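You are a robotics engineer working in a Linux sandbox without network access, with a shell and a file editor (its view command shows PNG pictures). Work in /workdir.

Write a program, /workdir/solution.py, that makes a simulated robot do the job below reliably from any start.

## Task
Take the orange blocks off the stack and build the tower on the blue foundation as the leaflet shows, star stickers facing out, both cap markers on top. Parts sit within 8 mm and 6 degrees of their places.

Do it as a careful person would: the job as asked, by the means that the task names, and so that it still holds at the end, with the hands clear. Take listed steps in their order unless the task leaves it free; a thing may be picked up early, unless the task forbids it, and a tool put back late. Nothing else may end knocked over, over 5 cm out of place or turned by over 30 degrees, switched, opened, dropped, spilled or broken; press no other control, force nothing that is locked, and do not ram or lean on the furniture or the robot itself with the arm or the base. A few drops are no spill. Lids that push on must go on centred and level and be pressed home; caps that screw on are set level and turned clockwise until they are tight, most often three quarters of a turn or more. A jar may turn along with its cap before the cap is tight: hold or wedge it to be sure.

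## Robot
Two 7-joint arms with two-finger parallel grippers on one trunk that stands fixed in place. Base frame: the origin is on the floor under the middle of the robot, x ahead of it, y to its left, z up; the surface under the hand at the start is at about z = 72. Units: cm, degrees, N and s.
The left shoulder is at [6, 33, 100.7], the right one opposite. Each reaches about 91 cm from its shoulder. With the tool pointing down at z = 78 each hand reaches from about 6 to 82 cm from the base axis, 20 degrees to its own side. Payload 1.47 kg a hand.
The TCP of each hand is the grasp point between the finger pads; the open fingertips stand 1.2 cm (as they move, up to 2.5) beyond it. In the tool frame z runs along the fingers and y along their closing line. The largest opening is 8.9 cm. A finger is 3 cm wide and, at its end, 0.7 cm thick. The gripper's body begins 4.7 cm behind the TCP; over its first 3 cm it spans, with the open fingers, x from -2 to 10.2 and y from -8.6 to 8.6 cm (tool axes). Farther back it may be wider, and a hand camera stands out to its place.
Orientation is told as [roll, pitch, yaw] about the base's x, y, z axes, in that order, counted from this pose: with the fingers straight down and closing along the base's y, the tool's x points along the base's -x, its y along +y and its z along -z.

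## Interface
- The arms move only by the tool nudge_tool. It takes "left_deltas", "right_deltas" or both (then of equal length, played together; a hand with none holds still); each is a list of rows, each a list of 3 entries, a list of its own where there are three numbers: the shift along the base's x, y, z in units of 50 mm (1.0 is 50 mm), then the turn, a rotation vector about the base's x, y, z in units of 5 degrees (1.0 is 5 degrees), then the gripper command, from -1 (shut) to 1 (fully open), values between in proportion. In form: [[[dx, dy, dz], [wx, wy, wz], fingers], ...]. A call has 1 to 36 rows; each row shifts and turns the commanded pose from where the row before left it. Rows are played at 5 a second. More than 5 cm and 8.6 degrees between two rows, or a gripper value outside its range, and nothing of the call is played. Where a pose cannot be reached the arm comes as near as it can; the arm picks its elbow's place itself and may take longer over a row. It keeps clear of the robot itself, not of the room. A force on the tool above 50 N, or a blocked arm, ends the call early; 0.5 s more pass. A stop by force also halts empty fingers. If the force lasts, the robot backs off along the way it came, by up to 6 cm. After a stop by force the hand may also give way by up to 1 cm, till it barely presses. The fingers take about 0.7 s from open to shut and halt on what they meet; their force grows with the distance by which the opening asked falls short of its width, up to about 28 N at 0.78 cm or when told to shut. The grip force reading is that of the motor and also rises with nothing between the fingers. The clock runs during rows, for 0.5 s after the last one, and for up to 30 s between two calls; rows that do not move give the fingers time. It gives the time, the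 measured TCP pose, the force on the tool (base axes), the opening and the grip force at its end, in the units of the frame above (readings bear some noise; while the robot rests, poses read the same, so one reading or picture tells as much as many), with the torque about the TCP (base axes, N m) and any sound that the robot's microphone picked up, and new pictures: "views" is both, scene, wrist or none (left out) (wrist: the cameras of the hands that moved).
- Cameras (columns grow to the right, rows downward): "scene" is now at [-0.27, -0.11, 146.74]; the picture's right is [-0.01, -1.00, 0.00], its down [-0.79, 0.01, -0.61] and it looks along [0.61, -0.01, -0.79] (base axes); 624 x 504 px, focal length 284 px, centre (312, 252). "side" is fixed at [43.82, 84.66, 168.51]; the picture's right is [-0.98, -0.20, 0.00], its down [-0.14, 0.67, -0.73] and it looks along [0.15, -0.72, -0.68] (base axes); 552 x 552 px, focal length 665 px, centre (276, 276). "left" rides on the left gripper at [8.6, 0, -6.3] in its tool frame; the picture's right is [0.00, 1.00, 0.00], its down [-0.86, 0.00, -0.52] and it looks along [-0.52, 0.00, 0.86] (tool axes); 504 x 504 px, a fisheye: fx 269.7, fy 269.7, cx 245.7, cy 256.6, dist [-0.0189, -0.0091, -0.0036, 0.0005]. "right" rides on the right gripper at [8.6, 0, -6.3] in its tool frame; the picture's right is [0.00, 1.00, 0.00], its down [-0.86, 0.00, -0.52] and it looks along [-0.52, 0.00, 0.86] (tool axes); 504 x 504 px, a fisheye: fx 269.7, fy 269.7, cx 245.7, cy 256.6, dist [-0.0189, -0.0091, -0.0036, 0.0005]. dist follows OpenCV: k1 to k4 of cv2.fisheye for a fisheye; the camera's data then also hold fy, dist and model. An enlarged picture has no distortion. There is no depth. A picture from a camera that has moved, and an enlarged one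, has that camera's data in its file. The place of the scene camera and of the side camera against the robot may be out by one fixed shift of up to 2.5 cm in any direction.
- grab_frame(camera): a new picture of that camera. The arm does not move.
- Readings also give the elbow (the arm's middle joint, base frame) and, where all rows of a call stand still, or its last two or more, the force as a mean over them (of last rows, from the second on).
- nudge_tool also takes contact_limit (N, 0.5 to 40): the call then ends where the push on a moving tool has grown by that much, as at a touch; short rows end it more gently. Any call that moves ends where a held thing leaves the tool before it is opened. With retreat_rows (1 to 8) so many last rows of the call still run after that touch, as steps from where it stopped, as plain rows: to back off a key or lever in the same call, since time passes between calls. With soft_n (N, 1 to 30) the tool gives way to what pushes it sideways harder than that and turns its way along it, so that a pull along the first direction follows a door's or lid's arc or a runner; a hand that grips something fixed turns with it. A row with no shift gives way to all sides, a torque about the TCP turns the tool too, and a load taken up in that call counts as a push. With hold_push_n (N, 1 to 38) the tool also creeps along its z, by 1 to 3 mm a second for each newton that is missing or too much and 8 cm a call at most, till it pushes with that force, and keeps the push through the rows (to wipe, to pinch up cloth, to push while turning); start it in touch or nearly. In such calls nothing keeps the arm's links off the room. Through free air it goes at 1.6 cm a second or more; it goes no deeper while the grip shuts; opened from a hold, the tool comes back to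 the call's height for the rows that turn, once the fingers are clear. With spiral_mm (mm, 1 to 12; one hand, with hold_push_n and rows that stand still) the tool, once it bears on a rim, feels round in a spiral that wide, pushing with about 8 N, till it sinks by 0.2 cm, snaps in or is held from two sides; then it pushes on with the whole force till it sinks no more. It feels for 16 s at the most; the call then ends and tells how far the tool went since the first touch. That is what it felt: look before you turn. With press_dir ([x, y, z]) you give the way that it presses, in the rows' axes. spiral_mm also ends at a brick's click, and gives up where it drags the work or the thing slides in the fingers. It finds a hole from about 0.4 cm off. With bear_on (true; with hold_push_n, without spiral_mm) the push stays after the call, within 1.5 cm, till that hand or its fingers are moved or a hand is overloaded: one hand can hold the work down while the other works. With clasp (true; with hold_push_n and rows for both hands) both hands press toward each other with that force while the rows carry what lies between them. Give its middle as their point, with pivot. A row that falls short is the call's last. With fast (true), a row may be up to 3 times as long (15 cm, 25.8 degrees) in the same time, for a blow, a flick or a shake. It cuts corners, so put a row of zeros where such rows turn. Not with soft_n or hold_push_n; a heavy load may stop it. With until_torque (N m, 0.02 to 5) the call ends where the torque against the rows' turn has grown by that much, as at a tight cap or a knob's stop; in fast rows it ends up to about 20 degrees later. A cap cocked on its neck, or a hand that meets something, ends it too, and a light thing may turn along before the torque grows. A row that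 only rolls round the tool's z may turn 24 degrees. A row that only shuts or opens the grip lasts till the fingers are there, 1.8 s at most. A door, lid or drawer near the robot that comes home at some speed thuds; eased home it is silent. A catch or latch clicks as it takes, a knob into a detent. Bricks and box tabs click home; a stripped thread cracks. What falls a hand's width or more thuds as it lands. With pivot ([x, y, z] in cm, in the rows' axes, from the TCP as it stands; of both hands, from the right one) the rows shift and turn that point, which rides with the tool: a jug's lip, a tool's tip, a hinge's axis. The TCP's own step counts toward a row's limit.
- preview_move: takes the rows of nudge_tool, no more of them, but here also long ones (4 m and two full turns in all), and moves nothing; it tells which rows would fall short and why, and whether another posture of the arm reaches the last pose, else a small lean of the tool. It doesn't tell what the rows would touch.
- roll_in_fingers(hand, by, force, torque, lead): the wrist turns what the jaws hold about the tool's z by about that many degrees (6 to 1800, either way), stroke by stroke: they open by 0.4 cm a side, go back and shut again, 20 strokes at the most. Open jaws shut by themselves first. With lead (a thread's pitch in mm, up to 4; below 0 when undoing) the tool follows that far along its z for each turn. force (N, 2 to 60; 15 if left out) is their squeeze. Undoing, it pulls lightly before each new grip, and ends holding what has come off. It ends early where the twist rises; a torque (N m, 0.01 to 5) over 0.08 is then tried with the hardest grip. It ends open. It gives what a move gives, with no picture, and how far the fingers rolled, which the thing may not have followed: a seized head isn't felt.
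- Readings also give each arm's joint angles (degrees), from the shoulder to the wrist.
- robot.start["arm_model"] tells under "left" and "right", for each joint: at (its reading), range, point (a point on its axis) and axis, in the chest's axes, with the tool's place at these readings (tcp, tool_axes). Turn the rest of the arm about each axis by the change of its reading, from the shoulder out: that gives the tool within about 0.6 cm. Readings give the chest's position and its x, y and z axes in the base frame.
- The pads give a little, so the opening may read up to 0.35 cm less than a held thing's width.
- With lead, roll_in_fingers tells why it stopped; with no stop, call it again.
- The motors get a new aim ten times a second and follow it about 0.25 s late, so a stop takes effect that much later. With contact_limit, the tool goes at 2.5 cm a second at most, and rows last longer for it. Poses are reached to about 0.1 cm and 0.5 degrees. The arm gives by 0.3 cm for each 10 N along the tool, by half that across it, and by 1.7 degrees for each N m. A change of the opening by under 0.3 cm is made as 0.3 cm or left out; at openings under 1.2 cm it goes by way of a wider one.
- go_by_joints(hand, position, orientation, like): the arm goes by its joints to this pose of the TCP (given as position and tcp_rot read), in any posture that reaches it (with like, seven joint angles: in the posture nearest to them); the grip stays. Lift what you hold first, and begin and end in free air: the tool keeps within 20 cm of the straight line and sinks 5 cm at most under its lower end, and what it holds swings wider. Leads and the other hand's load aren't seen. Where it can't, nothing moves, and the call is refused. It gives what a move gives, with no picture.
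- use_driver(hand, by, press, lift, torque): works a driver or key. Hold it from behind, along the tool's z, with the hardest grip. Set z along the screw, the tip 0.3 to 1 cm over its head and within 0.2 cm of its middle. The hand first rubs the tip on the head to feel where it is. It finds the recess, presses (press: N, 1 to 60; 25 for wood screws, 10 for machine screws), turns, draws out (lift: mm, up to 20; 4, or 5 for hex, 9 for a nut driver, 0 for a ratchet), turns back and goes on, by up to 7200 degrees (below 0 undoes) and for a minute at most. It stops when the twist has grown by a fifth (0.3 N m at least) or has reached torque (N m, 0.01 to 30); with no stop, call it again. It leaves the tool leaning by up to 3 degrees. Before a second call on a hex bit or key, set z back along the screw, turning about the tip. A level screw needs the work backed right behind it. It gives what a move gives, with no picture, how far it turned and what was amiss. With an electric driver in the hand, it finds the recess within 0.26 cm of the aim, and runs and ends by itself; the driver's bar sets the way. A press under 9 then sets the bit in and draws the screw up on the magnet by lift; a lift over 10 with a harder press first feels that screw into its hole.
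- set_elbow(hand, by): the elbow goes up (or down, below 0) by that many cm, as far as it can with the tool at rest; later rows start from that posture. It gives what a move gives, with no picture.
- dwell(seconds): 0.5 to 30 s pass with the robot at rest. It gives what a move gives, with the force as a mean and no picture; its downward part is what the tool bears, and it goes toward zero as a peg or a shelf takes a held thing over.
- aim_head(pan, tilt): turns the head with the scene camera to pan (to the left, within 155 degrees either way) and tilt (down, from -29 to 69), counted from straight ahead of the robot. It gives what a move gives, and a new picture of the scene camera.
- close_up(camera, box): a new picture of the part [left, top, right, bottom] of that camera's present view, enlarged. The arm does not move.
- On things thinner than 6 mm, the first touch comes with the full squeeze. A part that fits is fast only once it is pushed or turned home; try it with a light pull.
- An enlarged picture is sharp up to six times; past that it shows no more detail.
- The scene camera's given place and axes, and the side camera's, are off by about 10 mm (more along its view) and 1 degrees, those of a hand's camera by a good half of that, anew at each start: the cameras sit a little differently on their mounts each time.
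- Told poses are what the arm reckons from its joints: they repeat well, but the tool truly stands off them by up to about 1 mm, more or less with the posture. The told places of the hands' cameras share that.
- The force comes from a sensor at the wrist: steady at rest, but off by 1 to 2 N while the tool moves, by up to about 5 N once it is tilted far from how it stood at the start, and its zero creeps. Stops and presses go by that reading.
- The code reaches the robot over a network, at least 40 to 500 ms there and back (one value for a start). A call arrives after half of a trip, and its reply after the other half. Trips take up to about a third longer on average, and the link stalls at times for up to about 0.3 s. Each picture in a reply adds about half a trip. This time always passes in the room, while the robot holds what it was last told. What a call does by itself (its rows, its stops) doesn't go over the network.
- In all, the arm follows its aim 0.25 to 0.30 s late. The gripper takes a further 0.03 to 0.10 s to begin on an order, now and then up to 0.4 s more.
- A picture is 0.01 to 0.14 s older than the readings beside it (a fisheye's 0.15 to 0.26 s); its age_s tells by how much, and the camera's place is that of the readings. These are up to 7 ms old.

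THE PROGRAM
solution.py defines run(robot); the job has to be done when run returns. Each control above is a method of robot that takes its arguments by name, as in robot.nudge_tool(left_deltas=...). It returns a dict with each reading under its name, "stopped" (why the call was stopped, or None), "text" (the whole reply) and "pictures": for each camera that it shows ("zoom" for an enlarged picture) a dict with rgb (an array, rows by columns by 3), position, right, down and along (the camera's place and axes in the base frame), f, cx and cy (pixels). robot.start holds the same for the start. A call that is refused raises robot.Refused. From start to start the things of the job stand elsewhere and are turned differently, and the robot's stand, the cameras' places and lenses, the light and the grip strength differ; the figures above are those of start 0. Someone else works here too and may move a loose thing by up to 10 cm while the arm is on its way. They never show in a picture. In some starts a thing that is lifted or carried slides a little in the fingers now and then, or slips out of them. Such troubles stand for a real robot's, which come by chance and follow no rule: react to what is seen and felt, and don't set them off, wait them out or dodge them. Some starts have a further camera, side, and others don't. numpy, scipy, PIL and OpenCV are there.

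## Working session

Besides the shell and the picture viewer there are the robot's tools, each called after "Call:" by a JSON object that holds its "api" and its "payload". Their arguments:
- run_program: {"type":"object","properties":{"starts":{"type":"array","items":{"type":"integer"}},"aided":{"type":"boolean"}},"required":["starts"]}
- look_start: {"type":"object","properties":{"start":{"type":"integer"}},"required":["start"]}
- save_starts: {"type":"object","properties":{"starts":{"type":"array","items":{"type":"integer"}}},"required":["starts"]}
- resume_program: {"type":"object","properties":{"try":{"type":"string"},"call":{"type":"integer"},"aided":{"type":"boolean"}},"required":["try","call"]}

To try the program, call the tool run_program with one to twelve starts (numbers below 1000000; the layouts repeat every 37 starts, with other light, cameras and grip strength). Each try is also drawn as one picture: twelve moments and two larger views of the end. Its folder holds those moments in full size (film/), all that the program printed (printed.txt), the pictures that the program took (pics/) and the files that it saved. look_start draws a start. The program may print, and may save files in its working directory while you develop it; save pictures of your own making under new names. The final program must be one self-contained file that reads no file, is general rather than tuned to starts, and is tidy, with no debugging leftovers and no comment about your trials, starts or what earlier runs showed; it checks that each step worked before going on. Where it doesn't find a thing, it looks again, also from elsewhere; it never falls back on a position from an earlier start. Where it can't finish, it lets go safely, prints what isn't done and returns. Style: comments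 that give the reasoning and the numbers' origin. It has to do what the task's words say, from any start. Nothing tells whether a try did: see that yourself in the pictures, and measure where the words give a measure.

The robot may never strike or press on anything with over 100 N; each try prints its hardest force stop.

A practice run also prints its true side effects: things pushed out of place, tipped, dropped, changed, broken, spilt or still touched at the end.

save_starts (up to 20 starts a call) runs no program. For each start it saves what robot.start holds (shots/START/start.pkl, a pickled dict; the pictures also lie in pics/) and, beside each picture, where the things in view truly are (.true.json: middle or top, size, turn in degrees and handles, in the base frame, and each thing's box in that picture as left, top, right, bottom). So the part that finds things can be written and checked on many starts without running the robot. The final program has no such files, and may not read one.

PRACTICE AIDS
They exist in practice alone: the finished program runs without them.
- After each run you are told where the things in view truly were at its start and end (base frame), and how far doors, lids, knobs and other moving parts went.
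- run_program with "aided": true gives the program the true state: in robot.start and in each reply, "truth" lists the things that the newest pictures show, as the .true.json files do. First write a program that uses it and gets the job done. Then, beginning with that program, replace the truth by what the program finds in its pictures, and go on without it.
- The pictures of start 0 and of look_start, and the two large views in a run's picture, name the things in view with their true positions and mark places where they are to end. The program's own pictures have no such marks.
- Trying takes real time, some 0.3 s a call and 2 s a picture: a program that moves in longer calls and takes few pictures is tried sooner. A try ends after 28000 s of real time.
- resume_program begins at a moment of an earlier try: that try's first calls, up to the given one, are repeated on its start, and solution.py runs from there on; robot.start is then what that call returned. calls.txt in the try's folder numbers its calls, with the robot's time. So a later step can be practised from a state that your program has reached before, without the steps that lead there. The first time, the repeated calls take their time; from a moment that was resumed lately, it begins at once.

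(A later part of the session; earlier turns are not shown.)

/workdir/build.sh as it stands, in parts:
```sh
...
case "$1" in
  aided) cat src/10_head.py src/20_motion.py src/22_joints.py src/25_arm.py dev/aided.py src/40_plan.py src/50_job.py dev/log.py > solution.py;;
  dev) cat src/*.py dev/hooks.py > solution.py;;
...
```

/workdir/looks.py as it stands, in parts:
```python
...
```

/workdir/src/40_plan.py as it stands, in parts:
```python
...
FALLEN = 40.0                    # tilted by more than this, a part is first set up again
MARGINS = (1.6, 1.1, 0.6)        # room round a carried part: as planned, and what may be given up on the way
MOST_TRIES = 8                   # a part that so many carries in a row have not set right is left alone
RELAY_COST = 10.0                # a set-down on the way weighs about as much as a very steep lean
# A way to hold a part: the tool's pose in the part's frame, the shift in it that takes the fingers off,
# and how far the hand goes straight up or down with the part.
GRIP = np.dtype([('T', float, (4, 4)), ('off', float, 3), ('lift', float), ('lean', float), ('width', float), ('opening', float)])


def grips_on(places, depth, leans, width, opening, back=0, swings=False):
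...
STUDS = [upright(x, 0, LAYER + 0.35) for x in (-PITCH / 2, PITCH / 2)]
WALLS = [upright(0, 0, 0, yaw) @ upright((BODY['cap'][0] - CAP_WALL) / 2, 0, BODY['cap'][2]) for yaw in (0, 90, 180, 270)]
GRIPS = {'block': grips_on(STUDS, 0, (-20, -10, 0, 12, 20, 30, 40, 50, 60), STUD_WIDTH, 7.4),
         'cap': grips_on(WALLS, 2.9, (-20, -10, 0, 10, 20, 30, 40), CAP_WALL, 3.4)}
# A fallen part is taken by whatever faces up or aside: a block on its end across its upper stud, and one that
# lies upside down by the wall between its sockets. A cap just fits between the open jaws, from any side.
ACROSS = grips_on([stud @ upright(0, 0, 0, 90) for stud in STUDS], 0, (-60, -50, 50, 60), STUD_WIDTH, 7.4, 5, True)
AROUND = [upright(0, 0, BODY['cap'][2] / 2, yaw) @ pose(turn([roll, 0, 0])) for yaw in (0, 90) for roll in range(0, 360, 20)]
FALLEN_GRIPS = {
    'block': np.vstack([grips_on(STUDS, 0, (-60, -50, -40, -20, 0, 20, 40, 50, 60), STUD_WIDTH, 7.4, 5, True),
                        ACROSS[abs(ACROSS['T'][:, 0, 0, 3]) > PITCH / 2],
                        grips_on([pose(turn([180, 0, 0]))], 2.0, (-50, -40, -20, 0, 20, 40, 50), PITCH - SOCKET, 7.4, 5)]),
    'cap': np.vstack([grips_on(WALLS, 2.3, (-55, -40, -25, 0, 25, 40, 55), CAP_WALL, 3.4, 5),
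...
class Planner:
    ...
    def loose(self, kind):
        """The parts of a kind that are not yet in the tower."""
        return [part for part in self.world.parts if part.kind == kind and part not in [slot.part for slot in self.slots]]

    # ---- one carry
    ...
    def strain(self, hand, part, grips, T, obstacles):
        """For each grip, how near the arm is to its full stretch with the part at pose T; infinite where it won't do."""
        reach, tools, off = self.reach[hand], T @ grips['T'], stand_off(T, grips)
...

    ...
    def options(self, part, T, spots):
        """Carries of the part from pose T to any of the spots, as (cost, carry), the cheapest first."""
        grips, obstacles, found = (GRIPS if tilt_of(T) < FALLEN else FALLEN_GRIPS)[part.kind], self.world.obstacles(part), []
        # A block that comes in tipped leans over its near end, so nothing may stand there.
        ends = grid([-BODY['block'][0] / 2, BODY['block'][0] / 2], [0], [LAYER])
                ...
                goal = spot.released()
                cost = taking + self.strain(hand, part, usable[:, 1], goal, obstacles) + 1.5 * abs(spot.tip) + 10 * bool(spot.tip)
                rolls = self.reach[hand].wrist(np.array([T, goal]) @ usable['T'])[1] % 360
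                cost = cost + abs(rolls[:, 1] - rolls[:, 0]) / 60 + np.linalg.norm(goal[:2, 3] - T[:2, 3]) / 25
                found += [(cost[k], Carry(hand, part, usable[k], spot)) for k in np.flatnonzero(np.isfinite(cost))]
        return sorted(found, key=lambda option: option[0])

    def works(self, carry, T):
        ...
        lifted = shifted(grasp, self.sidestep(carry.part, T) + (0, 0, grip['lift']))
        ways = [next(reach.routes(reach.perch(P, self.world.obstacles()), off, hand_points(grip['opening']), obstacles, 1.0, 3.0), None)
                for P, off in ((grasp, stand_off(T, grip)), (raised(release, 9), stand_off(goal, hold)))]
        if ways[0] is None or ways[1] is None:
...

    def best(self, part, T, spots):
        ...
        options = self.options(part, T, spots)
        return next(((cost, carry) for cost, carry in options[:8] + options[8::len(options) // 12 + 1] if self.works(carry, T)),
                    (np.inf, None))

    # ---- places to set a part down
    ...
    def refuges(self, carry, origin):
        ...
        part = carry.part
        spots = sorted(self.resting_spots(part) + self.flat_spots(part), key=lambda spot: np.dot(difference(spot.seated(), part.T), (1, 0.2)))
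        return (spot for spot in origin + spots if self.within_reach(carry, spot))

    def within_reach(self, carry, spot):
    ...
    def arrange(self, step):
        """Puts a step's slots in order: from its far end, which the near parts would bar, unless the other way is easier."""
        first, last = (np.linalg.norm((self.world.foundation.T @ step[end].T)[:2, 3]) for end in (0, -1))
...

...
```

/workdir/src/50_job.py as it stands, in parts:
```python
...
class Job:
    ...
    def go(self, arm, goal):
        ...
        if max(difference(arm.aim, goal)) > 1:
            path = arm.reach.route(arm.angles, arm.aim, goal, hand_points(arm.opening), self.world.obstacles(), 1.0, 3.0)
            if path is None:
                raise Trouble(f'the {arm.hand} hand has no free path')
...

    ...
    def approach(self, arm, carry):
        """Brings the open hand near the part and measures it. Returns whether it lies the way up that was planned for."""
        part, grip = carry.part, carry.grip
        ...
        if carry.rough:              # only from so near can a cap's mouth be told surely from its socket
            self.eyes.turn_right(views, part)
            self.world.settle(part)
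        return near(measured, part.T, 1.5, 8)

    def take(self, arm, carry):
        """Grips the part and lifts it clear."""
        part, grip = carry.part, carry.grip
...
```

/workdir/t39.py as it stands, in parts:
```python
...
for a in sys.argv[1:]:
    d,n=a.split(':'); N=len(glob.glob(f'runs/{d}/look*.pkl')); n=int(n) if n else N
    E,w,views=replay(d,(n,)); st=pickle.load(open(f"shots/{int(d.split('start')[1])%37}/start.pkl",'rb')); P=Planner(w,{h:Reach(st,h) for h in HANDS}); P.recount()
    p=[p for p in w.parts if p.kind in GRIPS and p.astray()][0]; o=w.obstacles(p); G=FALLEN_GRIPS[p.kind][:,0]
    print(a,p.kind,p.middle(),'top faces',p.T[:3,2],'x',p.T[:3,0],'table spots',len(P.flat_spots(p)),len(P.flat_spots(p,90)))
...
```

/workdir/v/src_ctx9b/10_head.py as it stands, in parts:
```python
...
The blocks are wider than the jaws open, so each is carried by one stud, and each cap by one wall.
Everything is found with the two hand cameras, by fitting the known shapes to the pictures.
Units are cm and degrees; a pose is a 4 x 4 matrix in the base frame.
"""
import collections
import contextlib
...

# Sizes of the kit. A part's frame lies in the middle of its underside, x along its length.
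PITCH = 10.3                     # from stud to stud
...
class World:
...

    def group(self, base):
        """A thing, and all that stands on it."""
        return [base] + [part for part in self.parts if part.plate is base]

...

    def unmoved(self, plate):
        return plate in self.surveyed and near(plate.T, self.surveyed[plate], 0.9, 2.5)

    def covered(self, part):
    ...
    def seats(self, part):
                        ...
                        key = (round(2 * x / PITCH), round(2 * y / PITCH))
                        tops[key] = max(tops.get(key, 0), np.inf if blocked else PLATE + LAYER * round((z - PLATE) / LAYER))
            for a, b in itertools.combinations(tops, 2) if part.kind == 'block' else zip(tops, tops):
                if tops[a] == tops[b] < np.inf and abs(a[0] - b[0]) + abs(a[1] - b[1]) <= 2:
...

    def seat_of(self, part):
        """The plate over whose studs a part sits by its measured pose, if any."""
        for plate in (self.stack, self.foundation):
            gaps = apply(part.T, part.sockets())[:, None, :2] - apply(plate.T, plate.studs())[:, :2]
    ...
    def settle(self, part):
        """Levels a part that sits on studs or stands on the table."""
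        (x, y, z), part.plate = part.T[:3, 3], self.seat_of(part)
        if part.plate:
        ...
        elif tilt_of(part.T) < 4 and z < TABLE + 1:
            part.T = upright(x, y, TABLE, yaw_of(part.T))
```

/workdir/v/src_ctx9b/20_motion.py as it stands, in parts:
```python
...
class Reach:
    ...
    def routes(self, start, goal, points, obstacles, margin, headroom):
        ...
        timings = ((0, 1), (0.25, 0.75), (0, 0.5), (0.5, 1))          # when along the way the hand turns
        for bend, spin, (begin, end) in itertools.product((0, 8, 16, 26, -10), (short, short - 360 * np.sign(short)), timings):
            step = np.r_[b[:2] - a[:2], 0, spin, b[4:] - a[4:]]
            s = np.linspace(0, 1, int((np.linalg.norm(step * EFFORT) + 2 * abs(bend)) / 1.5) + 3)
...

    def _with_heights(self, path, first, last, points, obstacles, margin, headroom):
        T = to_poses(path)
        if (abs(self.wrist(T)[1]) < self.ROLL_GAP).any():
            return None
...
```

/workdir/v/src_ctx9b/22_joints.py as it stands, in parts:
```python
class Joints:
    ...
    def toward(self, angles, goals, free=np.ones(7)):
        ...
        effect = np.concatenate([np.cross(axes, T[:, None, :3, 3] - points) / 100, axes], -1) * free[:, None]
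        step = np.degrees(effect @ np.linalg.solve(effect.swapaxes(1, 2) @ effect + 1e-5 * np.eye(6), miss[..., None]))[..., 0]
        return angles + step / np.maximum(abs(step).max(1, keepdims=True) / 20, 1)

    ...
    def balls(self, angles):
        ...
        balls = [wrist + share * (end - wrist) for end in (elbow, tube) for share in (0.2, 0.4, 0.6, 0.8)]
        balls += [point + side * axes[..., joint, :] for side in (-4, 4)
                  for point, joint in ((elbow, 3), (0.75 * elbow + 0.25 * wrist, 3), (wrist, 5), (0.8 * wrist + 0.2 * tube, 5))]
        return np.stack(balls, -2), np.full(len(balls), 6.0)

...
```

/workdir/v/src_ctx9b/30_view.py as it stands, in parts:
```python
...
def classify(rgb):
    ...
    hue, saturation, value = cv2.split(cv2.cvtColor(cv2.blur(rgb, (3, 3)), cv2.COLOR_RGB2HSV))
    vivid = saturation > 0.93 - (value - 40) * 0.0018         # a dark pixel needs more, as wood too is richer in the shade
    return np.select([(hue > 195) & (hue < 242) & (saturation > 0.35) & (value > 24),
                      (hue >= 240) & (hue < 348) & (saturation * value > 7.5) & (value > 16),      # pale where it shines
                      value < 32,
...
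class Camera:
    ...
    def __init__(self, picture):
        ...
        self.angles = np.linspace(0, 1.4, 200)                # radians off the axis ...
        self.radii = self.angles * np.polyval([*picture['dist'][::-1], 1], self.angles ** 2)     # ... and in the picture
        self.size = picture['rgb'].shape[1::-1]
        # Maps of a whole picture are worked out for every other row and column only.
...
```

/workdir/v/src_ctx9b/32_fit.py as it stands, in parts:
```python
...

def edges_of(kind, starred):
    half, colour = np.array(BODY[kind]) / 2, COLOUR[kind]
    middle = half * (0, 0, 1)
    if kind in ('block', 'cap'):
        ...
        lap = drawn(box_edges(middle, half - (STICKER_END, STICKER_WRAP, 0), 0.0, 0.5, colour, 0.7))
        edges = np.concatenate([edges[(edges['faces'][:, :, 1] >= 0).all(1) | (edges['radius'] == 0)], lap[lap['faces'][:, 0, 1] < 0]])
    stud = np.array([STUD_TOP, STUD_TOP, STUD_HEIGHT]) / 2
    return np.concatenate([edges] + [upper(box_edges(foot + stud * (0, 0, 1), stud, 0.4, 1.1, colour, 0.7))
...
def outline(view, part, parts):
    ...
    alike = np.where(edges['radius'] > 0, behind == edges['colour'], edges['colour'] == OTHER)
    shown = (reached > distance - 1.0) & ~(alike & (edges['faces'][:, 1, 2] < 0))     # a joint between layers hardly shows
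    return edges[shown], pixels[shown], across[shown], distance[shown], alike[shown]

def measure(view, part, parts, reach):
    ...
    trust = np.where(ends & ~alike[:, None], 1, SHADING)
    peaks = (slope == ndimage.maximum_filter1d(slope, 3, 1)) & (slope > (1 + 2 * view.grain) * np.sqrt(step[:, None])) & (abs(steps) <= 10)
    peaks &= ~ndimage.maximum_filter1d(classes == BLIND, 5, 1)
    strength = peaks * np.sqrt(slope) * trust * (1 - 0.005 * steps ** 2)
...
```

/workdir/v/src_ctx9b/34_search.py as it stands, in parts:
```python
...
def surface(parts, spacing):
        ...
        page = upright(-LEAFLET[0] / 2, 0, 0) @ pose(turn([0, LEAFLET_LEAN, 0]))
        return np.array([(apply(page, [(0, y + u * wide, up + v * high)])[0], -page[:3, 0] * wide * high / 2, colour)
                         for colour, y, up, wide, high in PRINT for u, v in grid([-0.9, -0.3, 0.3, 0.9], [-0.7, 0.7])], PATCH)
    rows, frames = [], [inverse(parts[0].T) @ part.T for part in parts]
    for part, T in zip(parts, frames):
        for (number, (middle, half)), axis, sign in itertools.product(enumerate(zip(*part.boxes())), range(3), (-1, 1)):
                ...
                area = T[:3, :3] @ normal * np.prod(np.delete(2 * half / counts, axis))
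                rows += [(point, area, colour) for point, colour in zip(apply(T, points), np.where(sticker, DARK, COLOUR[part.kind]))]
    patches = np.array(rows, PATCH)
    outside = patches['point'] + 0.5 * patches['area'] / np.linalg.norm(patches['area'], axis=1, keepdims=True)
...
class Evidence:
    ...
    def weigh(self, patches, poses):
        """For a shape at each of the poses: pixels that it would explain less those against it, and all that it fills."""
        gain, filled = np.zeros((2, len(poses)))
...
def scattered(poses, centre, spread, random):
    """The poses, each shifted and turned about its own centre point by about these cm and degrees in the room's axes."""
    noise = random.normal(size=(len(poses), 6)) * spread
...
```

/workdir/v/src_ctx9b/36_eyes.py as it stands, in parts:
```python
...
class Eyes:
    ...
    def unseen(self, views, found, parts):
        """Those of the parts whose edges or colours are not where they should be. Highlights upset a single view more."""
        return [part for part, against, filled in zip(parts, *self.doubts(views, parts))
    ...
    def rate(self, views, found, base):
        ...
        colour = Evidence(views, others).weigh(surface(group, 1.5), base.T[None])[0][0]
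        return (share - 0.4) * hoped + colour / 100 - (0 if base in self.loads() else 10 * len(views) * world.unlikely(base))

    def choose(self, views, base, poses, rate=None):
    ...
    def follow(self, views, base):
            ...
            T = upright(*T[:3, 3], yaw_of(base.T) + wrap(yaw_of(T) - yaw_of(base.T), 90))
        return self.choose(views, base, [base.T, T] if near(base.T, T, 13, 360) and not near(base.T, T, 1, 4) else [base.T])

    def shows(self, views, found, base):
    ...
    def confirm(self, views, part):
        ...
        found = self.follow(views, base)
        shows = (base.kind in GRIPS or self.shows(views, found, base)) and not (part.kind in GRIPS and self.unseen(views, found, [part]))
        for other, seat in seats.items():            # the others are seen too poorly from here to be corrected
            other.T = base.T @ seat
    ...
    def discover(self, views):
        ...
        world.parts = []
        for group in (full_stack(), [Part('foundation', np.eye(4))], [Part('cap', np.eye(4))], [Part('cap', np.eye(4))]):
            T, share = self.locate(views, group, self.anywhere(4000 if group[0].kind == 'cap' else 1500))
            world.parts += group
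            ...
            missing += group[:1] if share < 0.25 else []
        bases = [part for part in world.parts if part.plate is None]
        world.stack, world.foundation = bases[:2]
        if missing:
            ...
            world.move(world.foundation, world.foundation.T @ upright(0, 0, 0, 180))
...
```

```bash
cd /workdir && for r in 415 407 416 418; do echo == $r; grep -v "foundation \|review, missing \[\]\|Not done\|verdict" runs/022_start$r/out.txt | cut -c1-140 | uniq | tail -n 26; done
```

```text
== 415
Looking again, as the left arm cannot change its posture.
       cap [ 19.9 -39.5  76.5] err 0.11 -0.04 0.53 yaw -0.9 tilt 89/90 BIG on None astray [-25. 112. 114.]
t=180 call 82 next: left cap [ 19.9 -39.5  76.5] lean 0 w 8.6 tip 0.0 -> ('rest', array([ 34.9, -16. ,  72. ]), 0) 0.0s
   refused go_by_joints it found no way there; nothing moved
Looking again, as the left arm cannot change its posture.
       cap [ 19.9 -39.3  76.4] err 0.19 -0.00 0.46 yaw -0.8 tilt 89/90 BIG on None astray [-25. 112. 113.]
t=242 call 106 next: left cap [ 19.9 -39.3  76.4] lean -25 w 0.8 tip 0.0 -> ('rest', array([ 34.9, -20. ,  72. ]), 0) 0.0s
   refused go_by_joints it found no way there; nothing moved
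Looking again, as the left arm cannot change its posture.
       cap [ 19.9 -39.   76.4] err 0.13 -0.02 0.52 yaw -1.3 tilt 89/90 BIG on None astray [-25. 112. 114.]
t=306 call 131 next: right cap [ 19.9 -39.   76.4] lean 55 w 0.8 tip 0.0 -> ('rest', array([ 62.9, -60. ,  72. ]), 0) 0.0s
   [54] confirm cap ok err 0.17 0.36 -0.07 yaw 0.3 tilt 90/90 0.66/93 grp 0.66 0.4s
      touch 0.44 above goal; stopped in row 23 (right hand): the force on the tool change
SABO tilt 90 carries 4 ok
   [66] confirm cap ok err 0.09 0.07 0.00 yaw -0.2 tilt 0/0 0.80/102 grp 0.80 0.6s
SABO tilt 0 carries 0 ok
   [78] confirm cap ok err 0.16 -0.01 0.00 yaw 0.6 tilt 0/0 0.74/103 grp 0.74 0.6s
       cap [ 42.8 -50.8  76.6] err 0.09 0.16 0.28 yaw -24.8 tilt 90/90 on None astray [122. -12. 123.]
t=549 call 238 next: right cap [ 42.8 -50.8  76.6] lean 55 w 0.8 tip 0.0 -> ('rest', array([ 62.9, -48. ,  72. ]), 0) 0.0s
   [90] confirm cap ok err 0.35 0.08 0.08 yaw 42.1 tilt 91/90 0.78/102 grp 0.78 0.9s
next: nothing 0.0s
SABO tilt 90 carries 2 STUCK
   [92] confirm cap ok err 0.03 -0.04 0.00 yaw 0.2 tilt 0/0 0.74/108 grp 0.74 0.6s
       cap [ 52.  -52.7  76.6] err 0.05 0.03 0.25 yaw 4.4 tilt 90/90 on None astray [-10. -90.  -7.]
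SABO tilt 0 carries 0 ok
done t 671 real 1125 looks 102
== 407
   [12] confirm cap ok err 0.04 0.05 0.00 yaw 0.4 tilt 0/0 0.86/103 grp 0.86 0.6s
       cap [ 60.9 -33.1  76.5] err 0.13 0.21 0.21 yaw -39.3 tilt 90/90 on None astray [70. 68. 70.]
t=115 call 58 next: right cap [ 60.9 -33.1  76.5] lean 0 w 8.6 tip 0.0 -> ('rest', array([ 44.6, -34.7,  76.3]), 90) 0.0s
   [24] confirm cap ok err 0.27 -0.05 0.25 yaw -39.7 tilt 90/90 0.90/109 grp 0.90 0.9s
      touch 3.71 above goal; stopped in row 16 (right hand): the force on the tool change
       cap [ 43.4 -34.6  76.5] err 0.08 0.20 0.22 yaw -0.1 tilt 90/90 on None astray [71. 68. 71.]
t=196 call 92 next: right cap [ 43.4 -34.6  76.5] lean 0 w 8.6 tip 0.0 -> ('rest', array([ 61.3, -34.7,  72. ]), 0) 0.0s
   [36] confirm cap ok err 0.31 -0.05 0.17 yaw -0.1 tilt 90/90 0.92/109 grp 0.92 0.6s
      touch 0.35 above goal; stopped in row 23 (right hand): the force on the tool change
       block [74.7 37.1 75. ] err -0.45 0.24 0.05 yaw -0.2 tilt 0/0 BIG on stack  
SABO tilt 90 carries 2 ok
   [48] confirm cap ok err 0.07 0.01 0.00 yaw 0.3 tilt 0/0 0.74/97 grp 0.74 0.5s
SABO tilt 0 carries 0 ok
   [60] confirm cap ok err -0.01 0.07 0.00 yaw 0.2 tilt 0/0 0.83/111 grp 0.83 0.5s
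test trouble a cap slipped out of the right hand
       block [75.5 26.3 75. ] err -0.46 -0.41 0.05 yaw 0.2 tilt 0/0 BIG on stack  
       block [74.6 37.1 75. ] err -0.50 0.16 0.05 yaw -0.1 tilt 0/0 BIG on stack  
SABO tilt 0 carries 0 ok
   [72] confirm cap ok err 0.07 0.07 0.00 yaw 0.8 tilt 0/0 0.96/104 grp 0.96 0.5s
       block [75.5 26.3 75. ] err -0.48 -0.40 0.05 yaw 0.2 tilt 0/0 BIG on stack  
       cap [ 76.4 -47.9  76.4] err 0.03 0.18 0.12 yaw -8.1 tilt 90/90 on None astray [ 116.   20. -116.]
t=484 call 232 next: right cap [ 76.4 -47.9  76.4] lean 0 w 8.6 tip 0.0 -> ('rest', array([ 69.3, -50.7,  72. ]), 0) 0.0s
   [84] confirm cap ok err -0.41 -0.25 0.04 yaw -4.7 tilt 91/90 0.94/100 grp 0.94 0.7s
next: nothing 0.0s
SABO tilt 90 carries 2 STUCK
done t 519 real 789 looks 84
== 416
   [12] confirm cap ok err -0.00 0.06 0.00 yaw 0.9 tilt 0/0 0.68/111 grp 0.68 0.7s
SABO tilt 0 carries 0 ok
   [24] confirm cap ok err -0.06 0.13 0.00 yaw 0.4 tilt 0/0 0.70/106 grp 0.70 0.7s
       cap [ 87.4 -19.   76.3] err -0.12 0.01 0.11 yaw 0.4 tilt 89/90 on None astray [ 75. -57. -58.]
t=191 call 94 next: right cap [ 87.4 -19.   76.3] lean -40 w 0.8 tip 0.0 -> ('rest', array([ 52.1, -39.9,  72. ]), 0) 0.0s
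   [36] confirm cap ok err -0.27 -0.08 0.30 yaw 0.4 tilt 90/90 0.90/114 grp 0.90 0.8s
next: nothing 0.0s
SABO tilt 89 carries 2 STUCK
   [38] confirm cap ok err -0.10 0.06 0.00 yaw -0.2 tilt 0/0 0.71/110 grp 0.71 0.4s
       cap [ 78.4 -21.5  76.4] err -0.05 0.05 0.09 yaw 0.3 tilt 91/90 on None astray [-76.  58. -57.]
SABO tilt 0 carries 0 ok
   [50] confirm cap ok err -0.07 0.02 0.00 yaw 0.6 tilt 0/0 0.83/110 grp 0.83 0.3s
   [60] review, missing ['cap'] 19.2s
       cap [ 78.4 -21.5  76.5] err -0.07 -0.00 0.11 yaw 0.3 tilt 91/90 on None astray [-76.  59. -57.]
   [70] review, missing ['cap'] 20.5s
       cap [ 78.4 -21.5  76.4] err -0.03 0.00 0.06 yaw 0.2 tilt 91/90 on None astray [-76.  59. -57.]
   [80] review, missing ['cap'] 20.9s
       cap [ 78.4 -21.5  76.5] err -0.08 0.03 0.11 yaw 0.4 tilt 91/90 on None astray [-76.  59. -57.]
A cap is nowhere to be seen.
SABO tilt 60 carries 0 LOST
done t 493 real 814 looks 80
== 418
   [12] confirm cap ok err -0.05 -0.12 0.00 yaw 0.2 tilt 0/0 0.74/111 grp 0.74 0.4s
   [22] review, missing ['cap'] 23.6s
       cap [ 95.  -55.4  82. ] err 31.33 -1.53 3.16 yaw 20.8 tilt 117/0 BIG on None astray [-125.   14.   57.]
next: nothing 0.0s
SABO tilt 117 carries 1 STUCK
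   [34] confirm cap ok err 0.07 -0.08 0.00 yaw 0.1 tilt 0/0 0.84/111 grp 0.84 0.6s
       cap [ 95.  -55.4  82. ] err 25.83 -7.73 3.56 yaw 36.8 tilt 117/90 BIG on None astray [-125.   14.   57.]
       cap [ 65.6 -49.1  76.6] err 0.03 0.07 0.30 yaw -21.2 tilt 89/90 on None astray [-62.  73.  62.]
t=270 call 116 next: right cap [ 65.6 -49.1  76.6] lean 0 w 8.6 tip 0.0 -> ('rest', array([ 62.8, -50.6,  72. ]), 0) 0.0s
   [46] confirm cap ok err 0.14 0.08 0.20 yaw -13.5 tilt 91/90 0.78/112 grp 0.78 0.7s
       cap [ 95.  -55.4  82. ] err 29.13 -1.63 3.16 yaw 10.8 tilt 117/0 BIG on None astray [-125.   14.   57.]
SABO tilt 89 carries 1 ok
   [58] confirm cap ok err -0.01 -0.14 0.00 yaw 0.2 tilt 0/0 0.84/111 grp 0.84 0.6s
       cap [ 95.  -55.4  82. ] err 26.53 -25.63 2.26 yaw -13.2 tilt 117/90 BIG on None astray [-125.   14.   57.]
       cap [ 61.4 -28.4  77.8] err 0.05 0.07 0.15 yaw 1.2 tilt 90/90 on None astray [-110.   -2. -101.]
next: nothing 0.0s
SABO tilt 90 carries 1 STUCK
done t 470 real 753 looks 68
```

```bash
cd /workdir && export OMP_NUM_THREADS=1 && python3 - <<'E'
from sub import sub
sub('src/10_head.py',
('''        """Levels a part that sits on studs or stands on the table."""
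''','''        """Levels a part that sits on studs or stands on the table. A fallen cap's x is made to lie level, as a block's does."""
'''),
('''            part.T = upright(x, y, TABLE, yaw_of(part.T))
''','''            part.T = upright(x, y, TABLE, yaw_of(part.T))
        elif part.kind == 'cap' and abs(part.T[2, 0]) > abs(part.T[2, 1]):
            part.T = part.T @ upright(0, 0, 0, 90)
'''))
sub('src/50_job.py',
('''            self.eyes.turn_right(views, part)
            self.world.settle(part)
        return near(measured, part.T, 1.5, 8)
''','''            self.eyes.turn_right(views, part)
        if not near(measured, part.T, 1.5, 8):
            self.world.settle(part)
            return False
        return True
'''))
E
sed -i 's/p=\[p for p in w.parts if p.kind in GRIPS and p.astray()\]\[0\]; o=/p=[p for p in w.parts if p.kind in GRIPS and p.astray()][-1]; w.settle(p); o=/' t39.py
(timeout 550 python3 t39.py 022_start415:91 022_start407:85 022_start418:69 > /tmp/a.txt 2>&1 & timeout 550 python3 t39.py 022_start416:37 022_start410: 019_start120: > /tmp/b.txt 2>&1; wait); cat /tmp/a.txt /tmp/b.txt | cut -c1-300
```

```text
022_start415:91 cap [ 47.75 -51.73  76.39] top faces [-0.98  0.2   0.01] x [0.2  0.98 0.01] table spots 280 268
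   left [28  0  0  0  0  0  0] []
   right [28 16  5  4  3  3  3] [(0, np.float64(8.6)), (0, np.float64(8.6)), (0, np.float64(8.6))]
  -> ('right', np.float64(0.0), np.float64(8.6), array([ 51.6 , -52.01,  76.3 ]), np.float64(89.99999999999999)) 8s
Traceback (most recent call last):
  File "/workdir/t39.py", line 6, in <module>
    E,w,views=replay(d,(n,)); st=pickle.load(open(f"shots/{int(d.split('start')[1])%37}/start.pkl",'rb')); P=Planner(w,{h:Reach(st,h) for h in HANDS}); P.recount()
              ~~~~~~^^^^^^^^
  File "/workdir/vt.py", line 83, in replay
    recs=[load(d,n) for n in ns]; r=recs[0]; w=World()
          ~~~~^^^^^
  File "/workdir/looks.py", line 3, in load
    r=pickle.load(open(f'/workdir/runs/{d}/look{n:03d}.pkl','rb')); p=dict(r['p']); p['rgb']=cv2.imdecode(p['png'],1); r['p']=p; return r
                  ~~~~^^^^^^^^^^^^^^^^^^^^^^^^^^^^^^^^^^^^^^^^^^^
FileNotFoundError: [Errno 2] No such file or directory: '/workdir/runs/022_start407/look085.pkl'
022_start416:37 cap [ 82.72 -20.38  76.67] top faces [ 0.96  0.27 -0.  ] x [ 0.27 -0.96 -0.01] table spots 476 468
   left [28  0  0  0  0  0  0] []
   right [28  4  4  4  0  0  0] []
  -> None 7s
022_start410: cap [ 39.16 -51.35  89.28] top faces [0.64 0.48 0.6 ] x [ 0.19 -0.85  0.49] table spots 364 352
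   left [64  0  0  0  0  0  0] []
   right [64 58 58 58 54 54 54] [(-55, np.float64(0.8)), (-55, np.float64(0.8)), (-55, np.float64(0.8)), (-55, np.float64(0.8)), (-40, np.float64(0.8)), (-40, np.float64(0.8)), (-40, np.float64(0.8)), (-40, np.float64(0.8)), (-25, np.float64(0.8)), (-25, np.float64(0.8)), (-25, np.float64(0.8)), (-2
  -> ('right', np.float64(0.0), np.float64(0.8), array([ 38.8 , -48.27,  72.  ]), np.float64(0.0)) 2s
019_start120: cap [ 33.77 -66.16  76.15] top faces [ 0.96 -0.28 -0.  ] x [-0.28 -0.96 -0.01] table spots 540 532
   left [28  0  0  0  0  0  0] []
   right [28 26 16 16  2  2  2] []
  -> None 8s
```

```bash
cd /workdir && export OMP_NUM_THREADS=1 && cat > t54.py <<'E'
from vt import *
d='019_start120'; n=len(glob.glob(f'runs/{d}/look*.pkl'))
E,w,views=replay(d,(n,)); st=pickle.load(open(f"shots/{int(d.split('start')[1])%37}/start.pkl",'rb')); P=Planner(w,{h:Reach(st,h) for h in HANDS}); P.recount()
p=[p for p in w.parts if p.kind in GRIPS and p.astray()][0]; w.settle(p); o=w.obstacles(p); G=FALLEN_GRIPS['cap'][:,0]
print(w.walls,[(q.kind,q.T[:2,3]) for q in w.parts if q.plate is None])
ok=np.isfinite(P.strain('right',p,G,p.T,o))
for g in G[ok]: print((p.T@g['T'])[:3,2],(p.T@g['T'])[:3,0],g['width'],P.reach['right'].wrist(p.T@g['T']))
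R=P.reach['right']
for g in G[G['width']>8]:
    T=p.T@g['T']
    if T[2,2]<-.3: print(T[:3,2],T[:3,0],R.spare(T).round(),R.spare(stand_off(p.T,g)).round(),o.lift_needed(*R.balls(T,body_points(OPEN),.8)).round(1))
ob=P.best
def best(part,T,spots):
    op=P.options(part,T,spots); print('spots',len(spots),'options',len(op)); return ob(part,T,spots)
P.best=best; print(P.tidy(p,P.slots[-1]))
E
python3 t54.py
```

```text
(np.float64(98.43351462530904), np.float64(-74.13655523087968)) [('stack', array([52.86, 39.12])), ('foundation', array([42.92, -9.97])), ('leaflet', array([ 84.58, -46.67])), ('cap', array([ 29.26, -64.82]))]
[-0.9   0.27 -0.34] [ 0.33 -0.09 -0.94] 1.0 -6.0 99.0
[-0.9   0.27 -0.34] [-0.33  0.09  0.94] 1.0 -6.0 99.0
[-0.73  0.22 -0.64] [ 0.62 -0.18 -0.77] 8.0 2.0 99.0
[-0.73  0.22 -0.64] [-0.62  0.18  0.77] 8.0 2.0 99.0
[-0.48  0.15 -0.86] [ 0.83 -0.24 -0.5 ] 16.0 11.0 99.0
[-0.48  0.15 -0.86] [-0.83  0.24  0.5 ] 16.0 11.0 99.0
[-0.17  0.05 -0.98] [ 0.94 -0.28 -0.18] 24.0 22.0 99.0
[-0.17  0.05 -0.98] [-0.94  0.28  0.18] 24.0 22.0 99.0
[ 0.17 -0.04 -0.99] [ 0.94 -0.28  0.17] 32.0 32.0 99.0
[ 0.17 -0.04 -0.99] [-0.94  0.28 -0.17] 32.0 32.0 99.0
[ 0.48 -0.14 -0.87] [ 0.83 -0.25  0.5 ] 38.0 41.0 99.0
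[ 0.48 -0.14 -0.87] [-0.83  0.25 -0.5 ] 38.0 41.0 99.0
[ 0.73 -0.21 -0.64] [ 0.62 -0.19  0.76] 41.0 -99.0 -5.8
[ 0.73 -0.21 -0.64] [-0.62  0.19 -0.76] 41.0 -99.0 -1.0
[ 0.9  -0.26 -0.34] [ 0.33 -0.1   0.94] 40.0 -99.0 -1.8
[ 0.9  -0.26 -0.34] [-0.33  0.1  -0.94] 40.0 -99.0 3.3
spots 588 options 0
spots 272 options 0
None
```

```bash
cd /workdir && cp -r src v/src_ctx9c && python3 - <<'E'
from sub import sub
sub('src/10_head.py',
('''Everything is found with the two hand cameras, by fitting the known shapes to the pictures.
''','''Everything is found with the two hand cameras, by fitting the known shapes to the pictures.
Each carry is planned from what was last seen; the part and its place are measured again from near by, it is lowered
by touch, and checked. After each of the leaflet's steps, and after any mishap, the whole table is looked over anew.
'''),
('''# Sizes of the kit. A part's frame''','''# Sizes of the kit, as measured on it. A part's frame'''),
('''                        tops[key] = max(tops.get(key, 0), np.inf if blocked else PLATE + LAYER * round((z - PLATE) / LAYER))
''','''                        height = np.inf if blocked else PLATE + LAYER * round((z - PLATE) / LAYER)
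                        tops[key] = max(tops.get(key, 0), height)
'''),
('''        """Levels a part that sits on studs or stands on the table. A fallen cap's x is made to lie level, as a block's does."""
''','''        """Levels a part that sits on studs or stands on the table. A fallen cap's x is made to lie level."""
'''),
('''    def unmoved(self, plate):
''','''    def unmoved(self, plate):
        """Whether a plate is where it was, to within thrice what two measurements of it may differ."""
'''),
('''        """The plate over whose studs a part sits by its measured pose, if any."""
''','''        """The plate over whose studs a part sits by its measured pose, if any. Riding on one stud tilts it by 7 degrees."""
'''.replace('if any. Riding on one stud tilts it by 7 degrees.','if any. A stud under one end tilts it by 7.')if 0 else '''        """The plate on whose studs a part sits, if any. One that rides on a stud is 2.5 cm high or 7 degrees off."""
'''))
sub('src/20_motion.py',
('''        for bend, spin, (begin, end) in itertools.product((0, 8, 16, 26, -10), (short, short - 360 * np.sign(short)), timings):
''','''        spins = (short, short - 360 * np.sign(short))                 # the last joint may have to go the long way round
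        for bend, spin, (begin, end) in itertools.product((0, 8, 16, 26, -10), spins, timings):
'''),
('''    def _with_heights(self, path, first, last, points, obstacles, margin, headroom):
''','''    def _with_heights(self, path, first, last, points, obstacles, margin, headroom):
        """A way over the ground, given the heights that keep it clear and in reach; None if there are none."""
'''))
sub('src/22_joints.py',
('''        step = np.degrees(effect @ np.linalg.solve(effect.swapaxes(1, 2) @ effect + 1e-5 * np.eye(6), miss[..., None]))[..., 0]
''','''        damped = effect.swapaxes(1, 2) @ effect + 1e-5 * np.eye(6)
        step = np.degrees(effect @ np.linalg.solve(damped, miss[..., None]))[..., 0]
'''),
('''        balls += [point + side * axes[..., joint, :] for side in (-4, 4)
                  for point, joint in ((elbow, 3), (0.75 * elbow + 0.25 * wrist, 3), (wrist, 5), (0.8 * wrist + 0.2 * tube, 5))]
''','''        housings = ((elbow, 3), (0.75 * elbow + 0.25 * wrist, 3), (wrist, 5), (0.8 * wrist + 0.2 * tube, 5))
        balls += [point + side * axes[..., joint, :] for side in (-4, 4) for point, joint in housings]
'''))
sub('src/30_view.py',
('''    vivid = saturation > 0.93 - (value - 40) * 0.0018         # a dark pixel needs more, as wood too is richer in the shade
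''','''    vivid = saturation > 0.93 - (value - 40) * 0.0018        # dark pixels need more: wood too is richer in the shade
'''),
('''(value > 16),      # pale where it shines''','''(value > 16),     # pale in a glare'''),
('''        self.radii = self.angles * np.polyval([*picture['dist'][::-1], 1], self.angles ** 2)     # ... and in the picture
''','''        self.radii = self.angles * np.polyval([*picture['dist'][::-1], 1], self.angles ** 2)    # ... and in the picture
'''))
sub('src/32_fit.py',
('''        edges = np.concatenate([edges[(edges['faces'][:, :, 1] >= 0).all(1) | (edges['radius'] == 0)], lap[lap['faces'][:, 0, 1] < 0]])
''','''        bare = (edges['faces'][:, :, 1] >= 0).all(1) | (edges['radius'] == 0)
        edges = np.concatenate([edges[bare], lap[lap['faces'][:, 0, 1] < 0]])
'''),
('''    shown = (reached > distance - 1.0) & ~(alike & (edges['faces'][:, 1, 2] < 0))     # a joint between layers hardly shows
''','''    joint = alike & (edges['faces'][:, 1, 2] < 0)             # the joint between two layers hardly shows
    shown = (reached > distance - 1.0) & ~joint
'''),
('''    peaks = (slope == ndimage.maximum_filter1d(slope, 3, 1)) & (slope > (1 + 2 * view.grain) * np.sqrt(step[:, None])) & (abs(steps) <= 10)
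''','''    peaks = (slope == ndimage.maximum_filter1d(slope, 3, 1)) & (abs(steps) <= 10)
    peaks &= slope > (1 + 2 * view.grain) * np.sqrt(step[:, None])          # well above the picture's grain
'''),
('''def edges_of(kind, starred):
''','''def edges_of(kind, starred):
    """All edges of a kind of part. The roundings of its edges and corners (cm) are read off enlarged pictures."""
'''))
sub('src/34_search.py',
('''        return np.array([(apply(page, [(0, y + u * wide, up + v * high)])[0], -page[:3, 0] * wide * high / 2, colour)
                         for colour, y, up, wide, high in PRINT for u, v in grid([-0.9, -0.3, 0.3, 0.9], [-0.7, 0.7])], PATCH)
''','''        return np.array([(apply(page, [(0, y + u * wide, up + v * high)])[0], -page[:3, 0] * wide * high / 2, colour)
                         for colour, y, up, wide, high in PRINT
                         for u, v in grid([-0.9, -0.3, 0.3, 0.9], [-0.7, 0.7])], PATCH)
'''),
('''                rows += [(point, area, colour) for point, colour in zip(apply(T, points), np.where(sticker, DARK, COLOUR[part.kind]))]
''','''                colours = np.where(sticker, DARK, COLOUR[part.kind])
                rows += [(point, area, colour) for point, colour in zip(apply(T, points), colours)]
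'''),
('''"""For a shape at each of the poses: pixels that it would explain less those against it, and all that it fills."""''',
 '''"""For a shape at each pose: the pixels that it would explain less those against it, and all that it fills."""'''),
('''"""The poses, each shifted and turned about its own centre point by about these cm and degrees in the room's axes."""''',
 '''"""The poses, each shifted and turned about its own centre by about these cm and degrees in the room's axes."""'''))
sub('src/36_eyes.py',
('''"""Those of the parts whose edges or colours are not where they should be. Highlights upset a single view more."""''',
 '''"""The parts whose edges or colours are not where they should be. Highlights upset a single view more."""'''),
('''        return (share - 0.4) * hoped + colour / 100 - (0 if base in self.loads() else 10 * len(views) * world.unlikely(base))
''','''        unlikely = 0 if base in self.loads() else world.unlikely(base)
        return (share - 0.4) * hoped + colour / 100 - 10 * len(views) * unlikely
'''),
('''        return self.choose(views, base, [base.T, T] if near(base.T, T, 13, 360) and not near(base.T, T, 1, 4) else [base.T])
''','''        elsewhere = near(base.T, T, 13, 360) and not near(base.T, T, 1, 4)
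        return self.choose(views, base, [base.T, T] if elsewhere else [base.T])
'''),
('''        shows = (base.kind in GRIPS or self.shows(views, found, base)) and not (part.kind in GRIPS and self.unseen(views, found, [part]))
''','''        shows = base.kind in GRIPS or self.shows(views, found, base)
        shows = shows and not (part.kind in GRIPS and self.unseen(views, found, [part]))
'''),
('''        for group in (full_stack(), [Part('foundation', np.eye(4))], [Part('cap', np.eye(4))], [Part('cap', np.eye(4))]):
''','''        for group in [full_stack()] + [[Part(kind, np.eye(4))] for kind in ('foundation', 'cap', 'cap')]:
'''),
('''        mounts = {camera: Freedom([view for view in views if view.camera is camera], MOUNT) for camera in self.cameras.values()}
''','''        mounts = {camera: Freedom([view for view in views if view.camera is camera], MOUNT)
                  for camera in self.cameras.values()}
'''),
('''            seeds[:, 2, 3] += self.random.uniform(TABLE + 4, max(last[2, 3] + 15, TABLE + 15), 4000) - apply(seeds, [centre])[:, 0, 2]
''','''            heights = self.random.uniform(TABLE + 4, max(last[2, 3], TABLE) + 15, 4000)
            seeds[:, 2, 3] += heights - apply(seeds, [centre])[:, 0, 2]
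'''),
('''        bases = [part for part in world.parts if part.plate is None and part.kind != 'leaflet']
        for base in bases:
''','''        for base in world.bases():
'''),
('''        found = self.fit(views, [part for part in world.parts if part.plate is None and part.kind != 'leaflet'], NARROW[2:], STILL)
''','''        found = self.fit(views, world.bases(), NARROW[2:], STILL)
'''),
('''        bases = [part for part in world.parts if part.plate is None]
        world.stack''','''        bases = world.bases()
        world.stack'''))
sub('src/10_head.py',
('''    def group(self, base):
''','''    def bases(self):
        """The plates, and the blocks and caps that sit on no plate."""
        return [part for part in self.parts if part.plate is None and part.kind != 'leaflet']

    def group(self, base):
'''))
sub('src/40_plan.py',
('''GRIP = np.dtype([('T', float, (4, 4)), ('off', float, 3), ('lift', float), ('lean', float), ('width', float), ('opening', float)])
''','''GRIP = np.dtype([('T', float, (4, 4)), ('off', float, 3), ('lift', float), ('lean', float),
                 ('width', float), ('opening', float)])
'''),
('''WALLS = [upright(0, 0, 0, yaw) @ upright((BODY['cap'][0] - CAP_WALL) / 2, 0, BODY['cap'][2]) for yaw in (0, 90, 180, 270)]
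''','''WALLS = [upright(0, 0, 0, yaw) @ upright((BODY['cap'][0] - CAP_WALL) / 2, 0, BODY['cap'][2])
         for yaw in (0, 90, 180, 270)]
# The openings leave over 1 cm on each side of a stud or wall, several times what a close view may be off.
'''),
('''AROUND = [upright(0, 0, BODY['cap'][2] / 2, yaw) @ pose(turn([roll, 0, 0])) for yaw in (0, 90) for roll in range(0, 360, 20)]
''','''UNDERSIDE = [pose(turn([180, 0, 0]))]
AROUND = [upright(0, 0, BODY['cap'][2] / 2, yaw) @ pose(turn([roll, 0, 0]))
          for yaw in (0, 90) for roll in range(0, 360, 20)]
'''),
('''grips_on([pose(turn([180, 0, 0]))], 2.0,''','''grips_on(UNDERSIDE, 2.0,'''),
('''        return [part for part in self.world.parts if part.kind == kind and part not in [slot.part for slot in self.slots]]
''','''        built = [slot.part for slot in self.slots]
        return [part for part in self.world.parts if part.kind == kind and part not in built]
'''),
('''"""For each grip, how near the arm is to its full stretch with the part at pose T; infinite where it won't do."""''',
 '''"""For each grip, how near the arm is to full stretch with the part at pose T; infinite where it won't do."""'''),
('''        grips, obstacles, found = (GRIPS if tilt_of(T) < FALLEN else FALLEN_GRIPS)[part.kind], self.world.obstacles(part), []
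''','''        grips = (GRIPS if tilt_of(T) < FALLEN else FALLEN_GRIPS)[part.kind]
        obstacles, found = self.world.obstacles(part), []
'''),
('''                cost = taking + self.strain(hand, part, usable[:, 1], goal, obstacles) + 1.5 * abs(spot.tip) + 10 * bool(spot.tip)
                rolls = self.reach[hand].wrist(np.array([T, goal]) @ usable['T'])[1] % 360
                cost = cost + abs(rolls[:, 1] - rolls[:, 0]) / 60 + np.linalg.norm(goal[:2, 3] - T[:2, 3]) / 25
''','''                rolls = self.reach[hand].wrist(np.array([T, goal]) @ usable['T'])[1] % 360
                cost = taking + self.strain(hand, part, usable[:, 1], goal, obstacles)
                cost += 1.5 * abs(spot.tip) + 10 * bool(spot.tip)         # a level set-down is much the surer
                cost += abs(rolls[:, 1] - rolls[:, 0]) / 60 + np.linalg.norm(goal[:2, 3] - T[:2, 3]) / 25
'''),
('''        ways = [next(reach.routes(reach.perch(P, self.world.obstacles()), off, hand_points(grip['opening']), obstacles, 1.0, 3.0), None)
''','''        hand, everything = hand_points(grip['opening']), self.world.obstacles()
        ways = [next(reach.routes(reach.perch(P, everything), off, hand, obstacles, *EMPTY_ROOM), None)
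'''),
('''        return next(((cost, carry) for cost, carry in options[:8] + options[8::len(options) // 12 + 1] if self.works(carry, T)),
                    (np.inf, None))
''','''        options = options[:8] + options[8::len(options) // 12 + 1]
        return next(((cost, carry) for cost, carry in options if self.works(carry, T)), (np.inf, None))
'''),
('''        spots = sorted(self.resting_spots(part) + self.flat_spots(part), key=lambda spot: np.dot(difference(spot.seated(), part.T), (1, 0.2)))
''','''        spots = sorted(self.resting_spots(part) + self.flat_spots(part),
                       key=lambda spot: np.dot(difference(spot.seated(), part.T), (1, 0.2)))
'''),
('''"""Puts a step's slots in order: from its far end, which the near parts would bar, unless the other way is easier."""''',
 '''"""Orders a step's slots: from its far end, which the near parts may bar, unless the other way is easier."""'''),
('''MARGINS = (1.6, 1.1, 0.6)        # room round a carried part: as planned, and what may be given up on the way
''','''MARGINS = (1.6, 1.1, 0.6)        # room round a carried part: as planned, and what may be given up on the way
EMPTY_ROOM = (1.0, 3.0)          # room round an empty hand, and how much higher it goes where it can reach
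'''))
sub('src/50_job.py',
('''            path = arm.reach.route(arm.angles, arm.aim, goal, hand_points(arm.opening), self.world.obstacles(), 1.0, 3.0)
''','''            hand, obstacles = hand_points(arm.opening), self.world.obstacles()
            path = arm.reach.route(arm.angles, arm.aim, goal, hand, obstacles, *EMPTY_ROOM)
'''),
('''"""Brings the open hand near the part and measures it. Returns whether it lies the way up that was planned for."""''',
 '''"""Brings the open hand near the part and measures it. Returns whether it lies the way up that was planned."""'''))
E
./build.sh; awk 'length>120{print FILENAME":"FNR": "$0}' src/*.py; grep -n "feel(" src/*.py
```

```text
src/25_arm.py:87:    def feel(self, goals, force):
src/25_arm.py:103:                self.feel([raised(self.aim, TABLE - self.aim[2, 3])], 5)
src/50_job.py:49:            arm.feel([perch], 10)
src/50_job.py:143:        touched = arm.feel([stand_off(part.T, grip), part.T @ grip['T']], 7)
src/50_job.py:185:                touched = arm.feel([raised(goal, HOVER), raised(goal, -2)], 5)
src/50_job.py:203:        arm.feel([start, end], 4)
src/50_job.py:220:            arm.feel([spot.released() @ carry.hold['T']], 4)
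```

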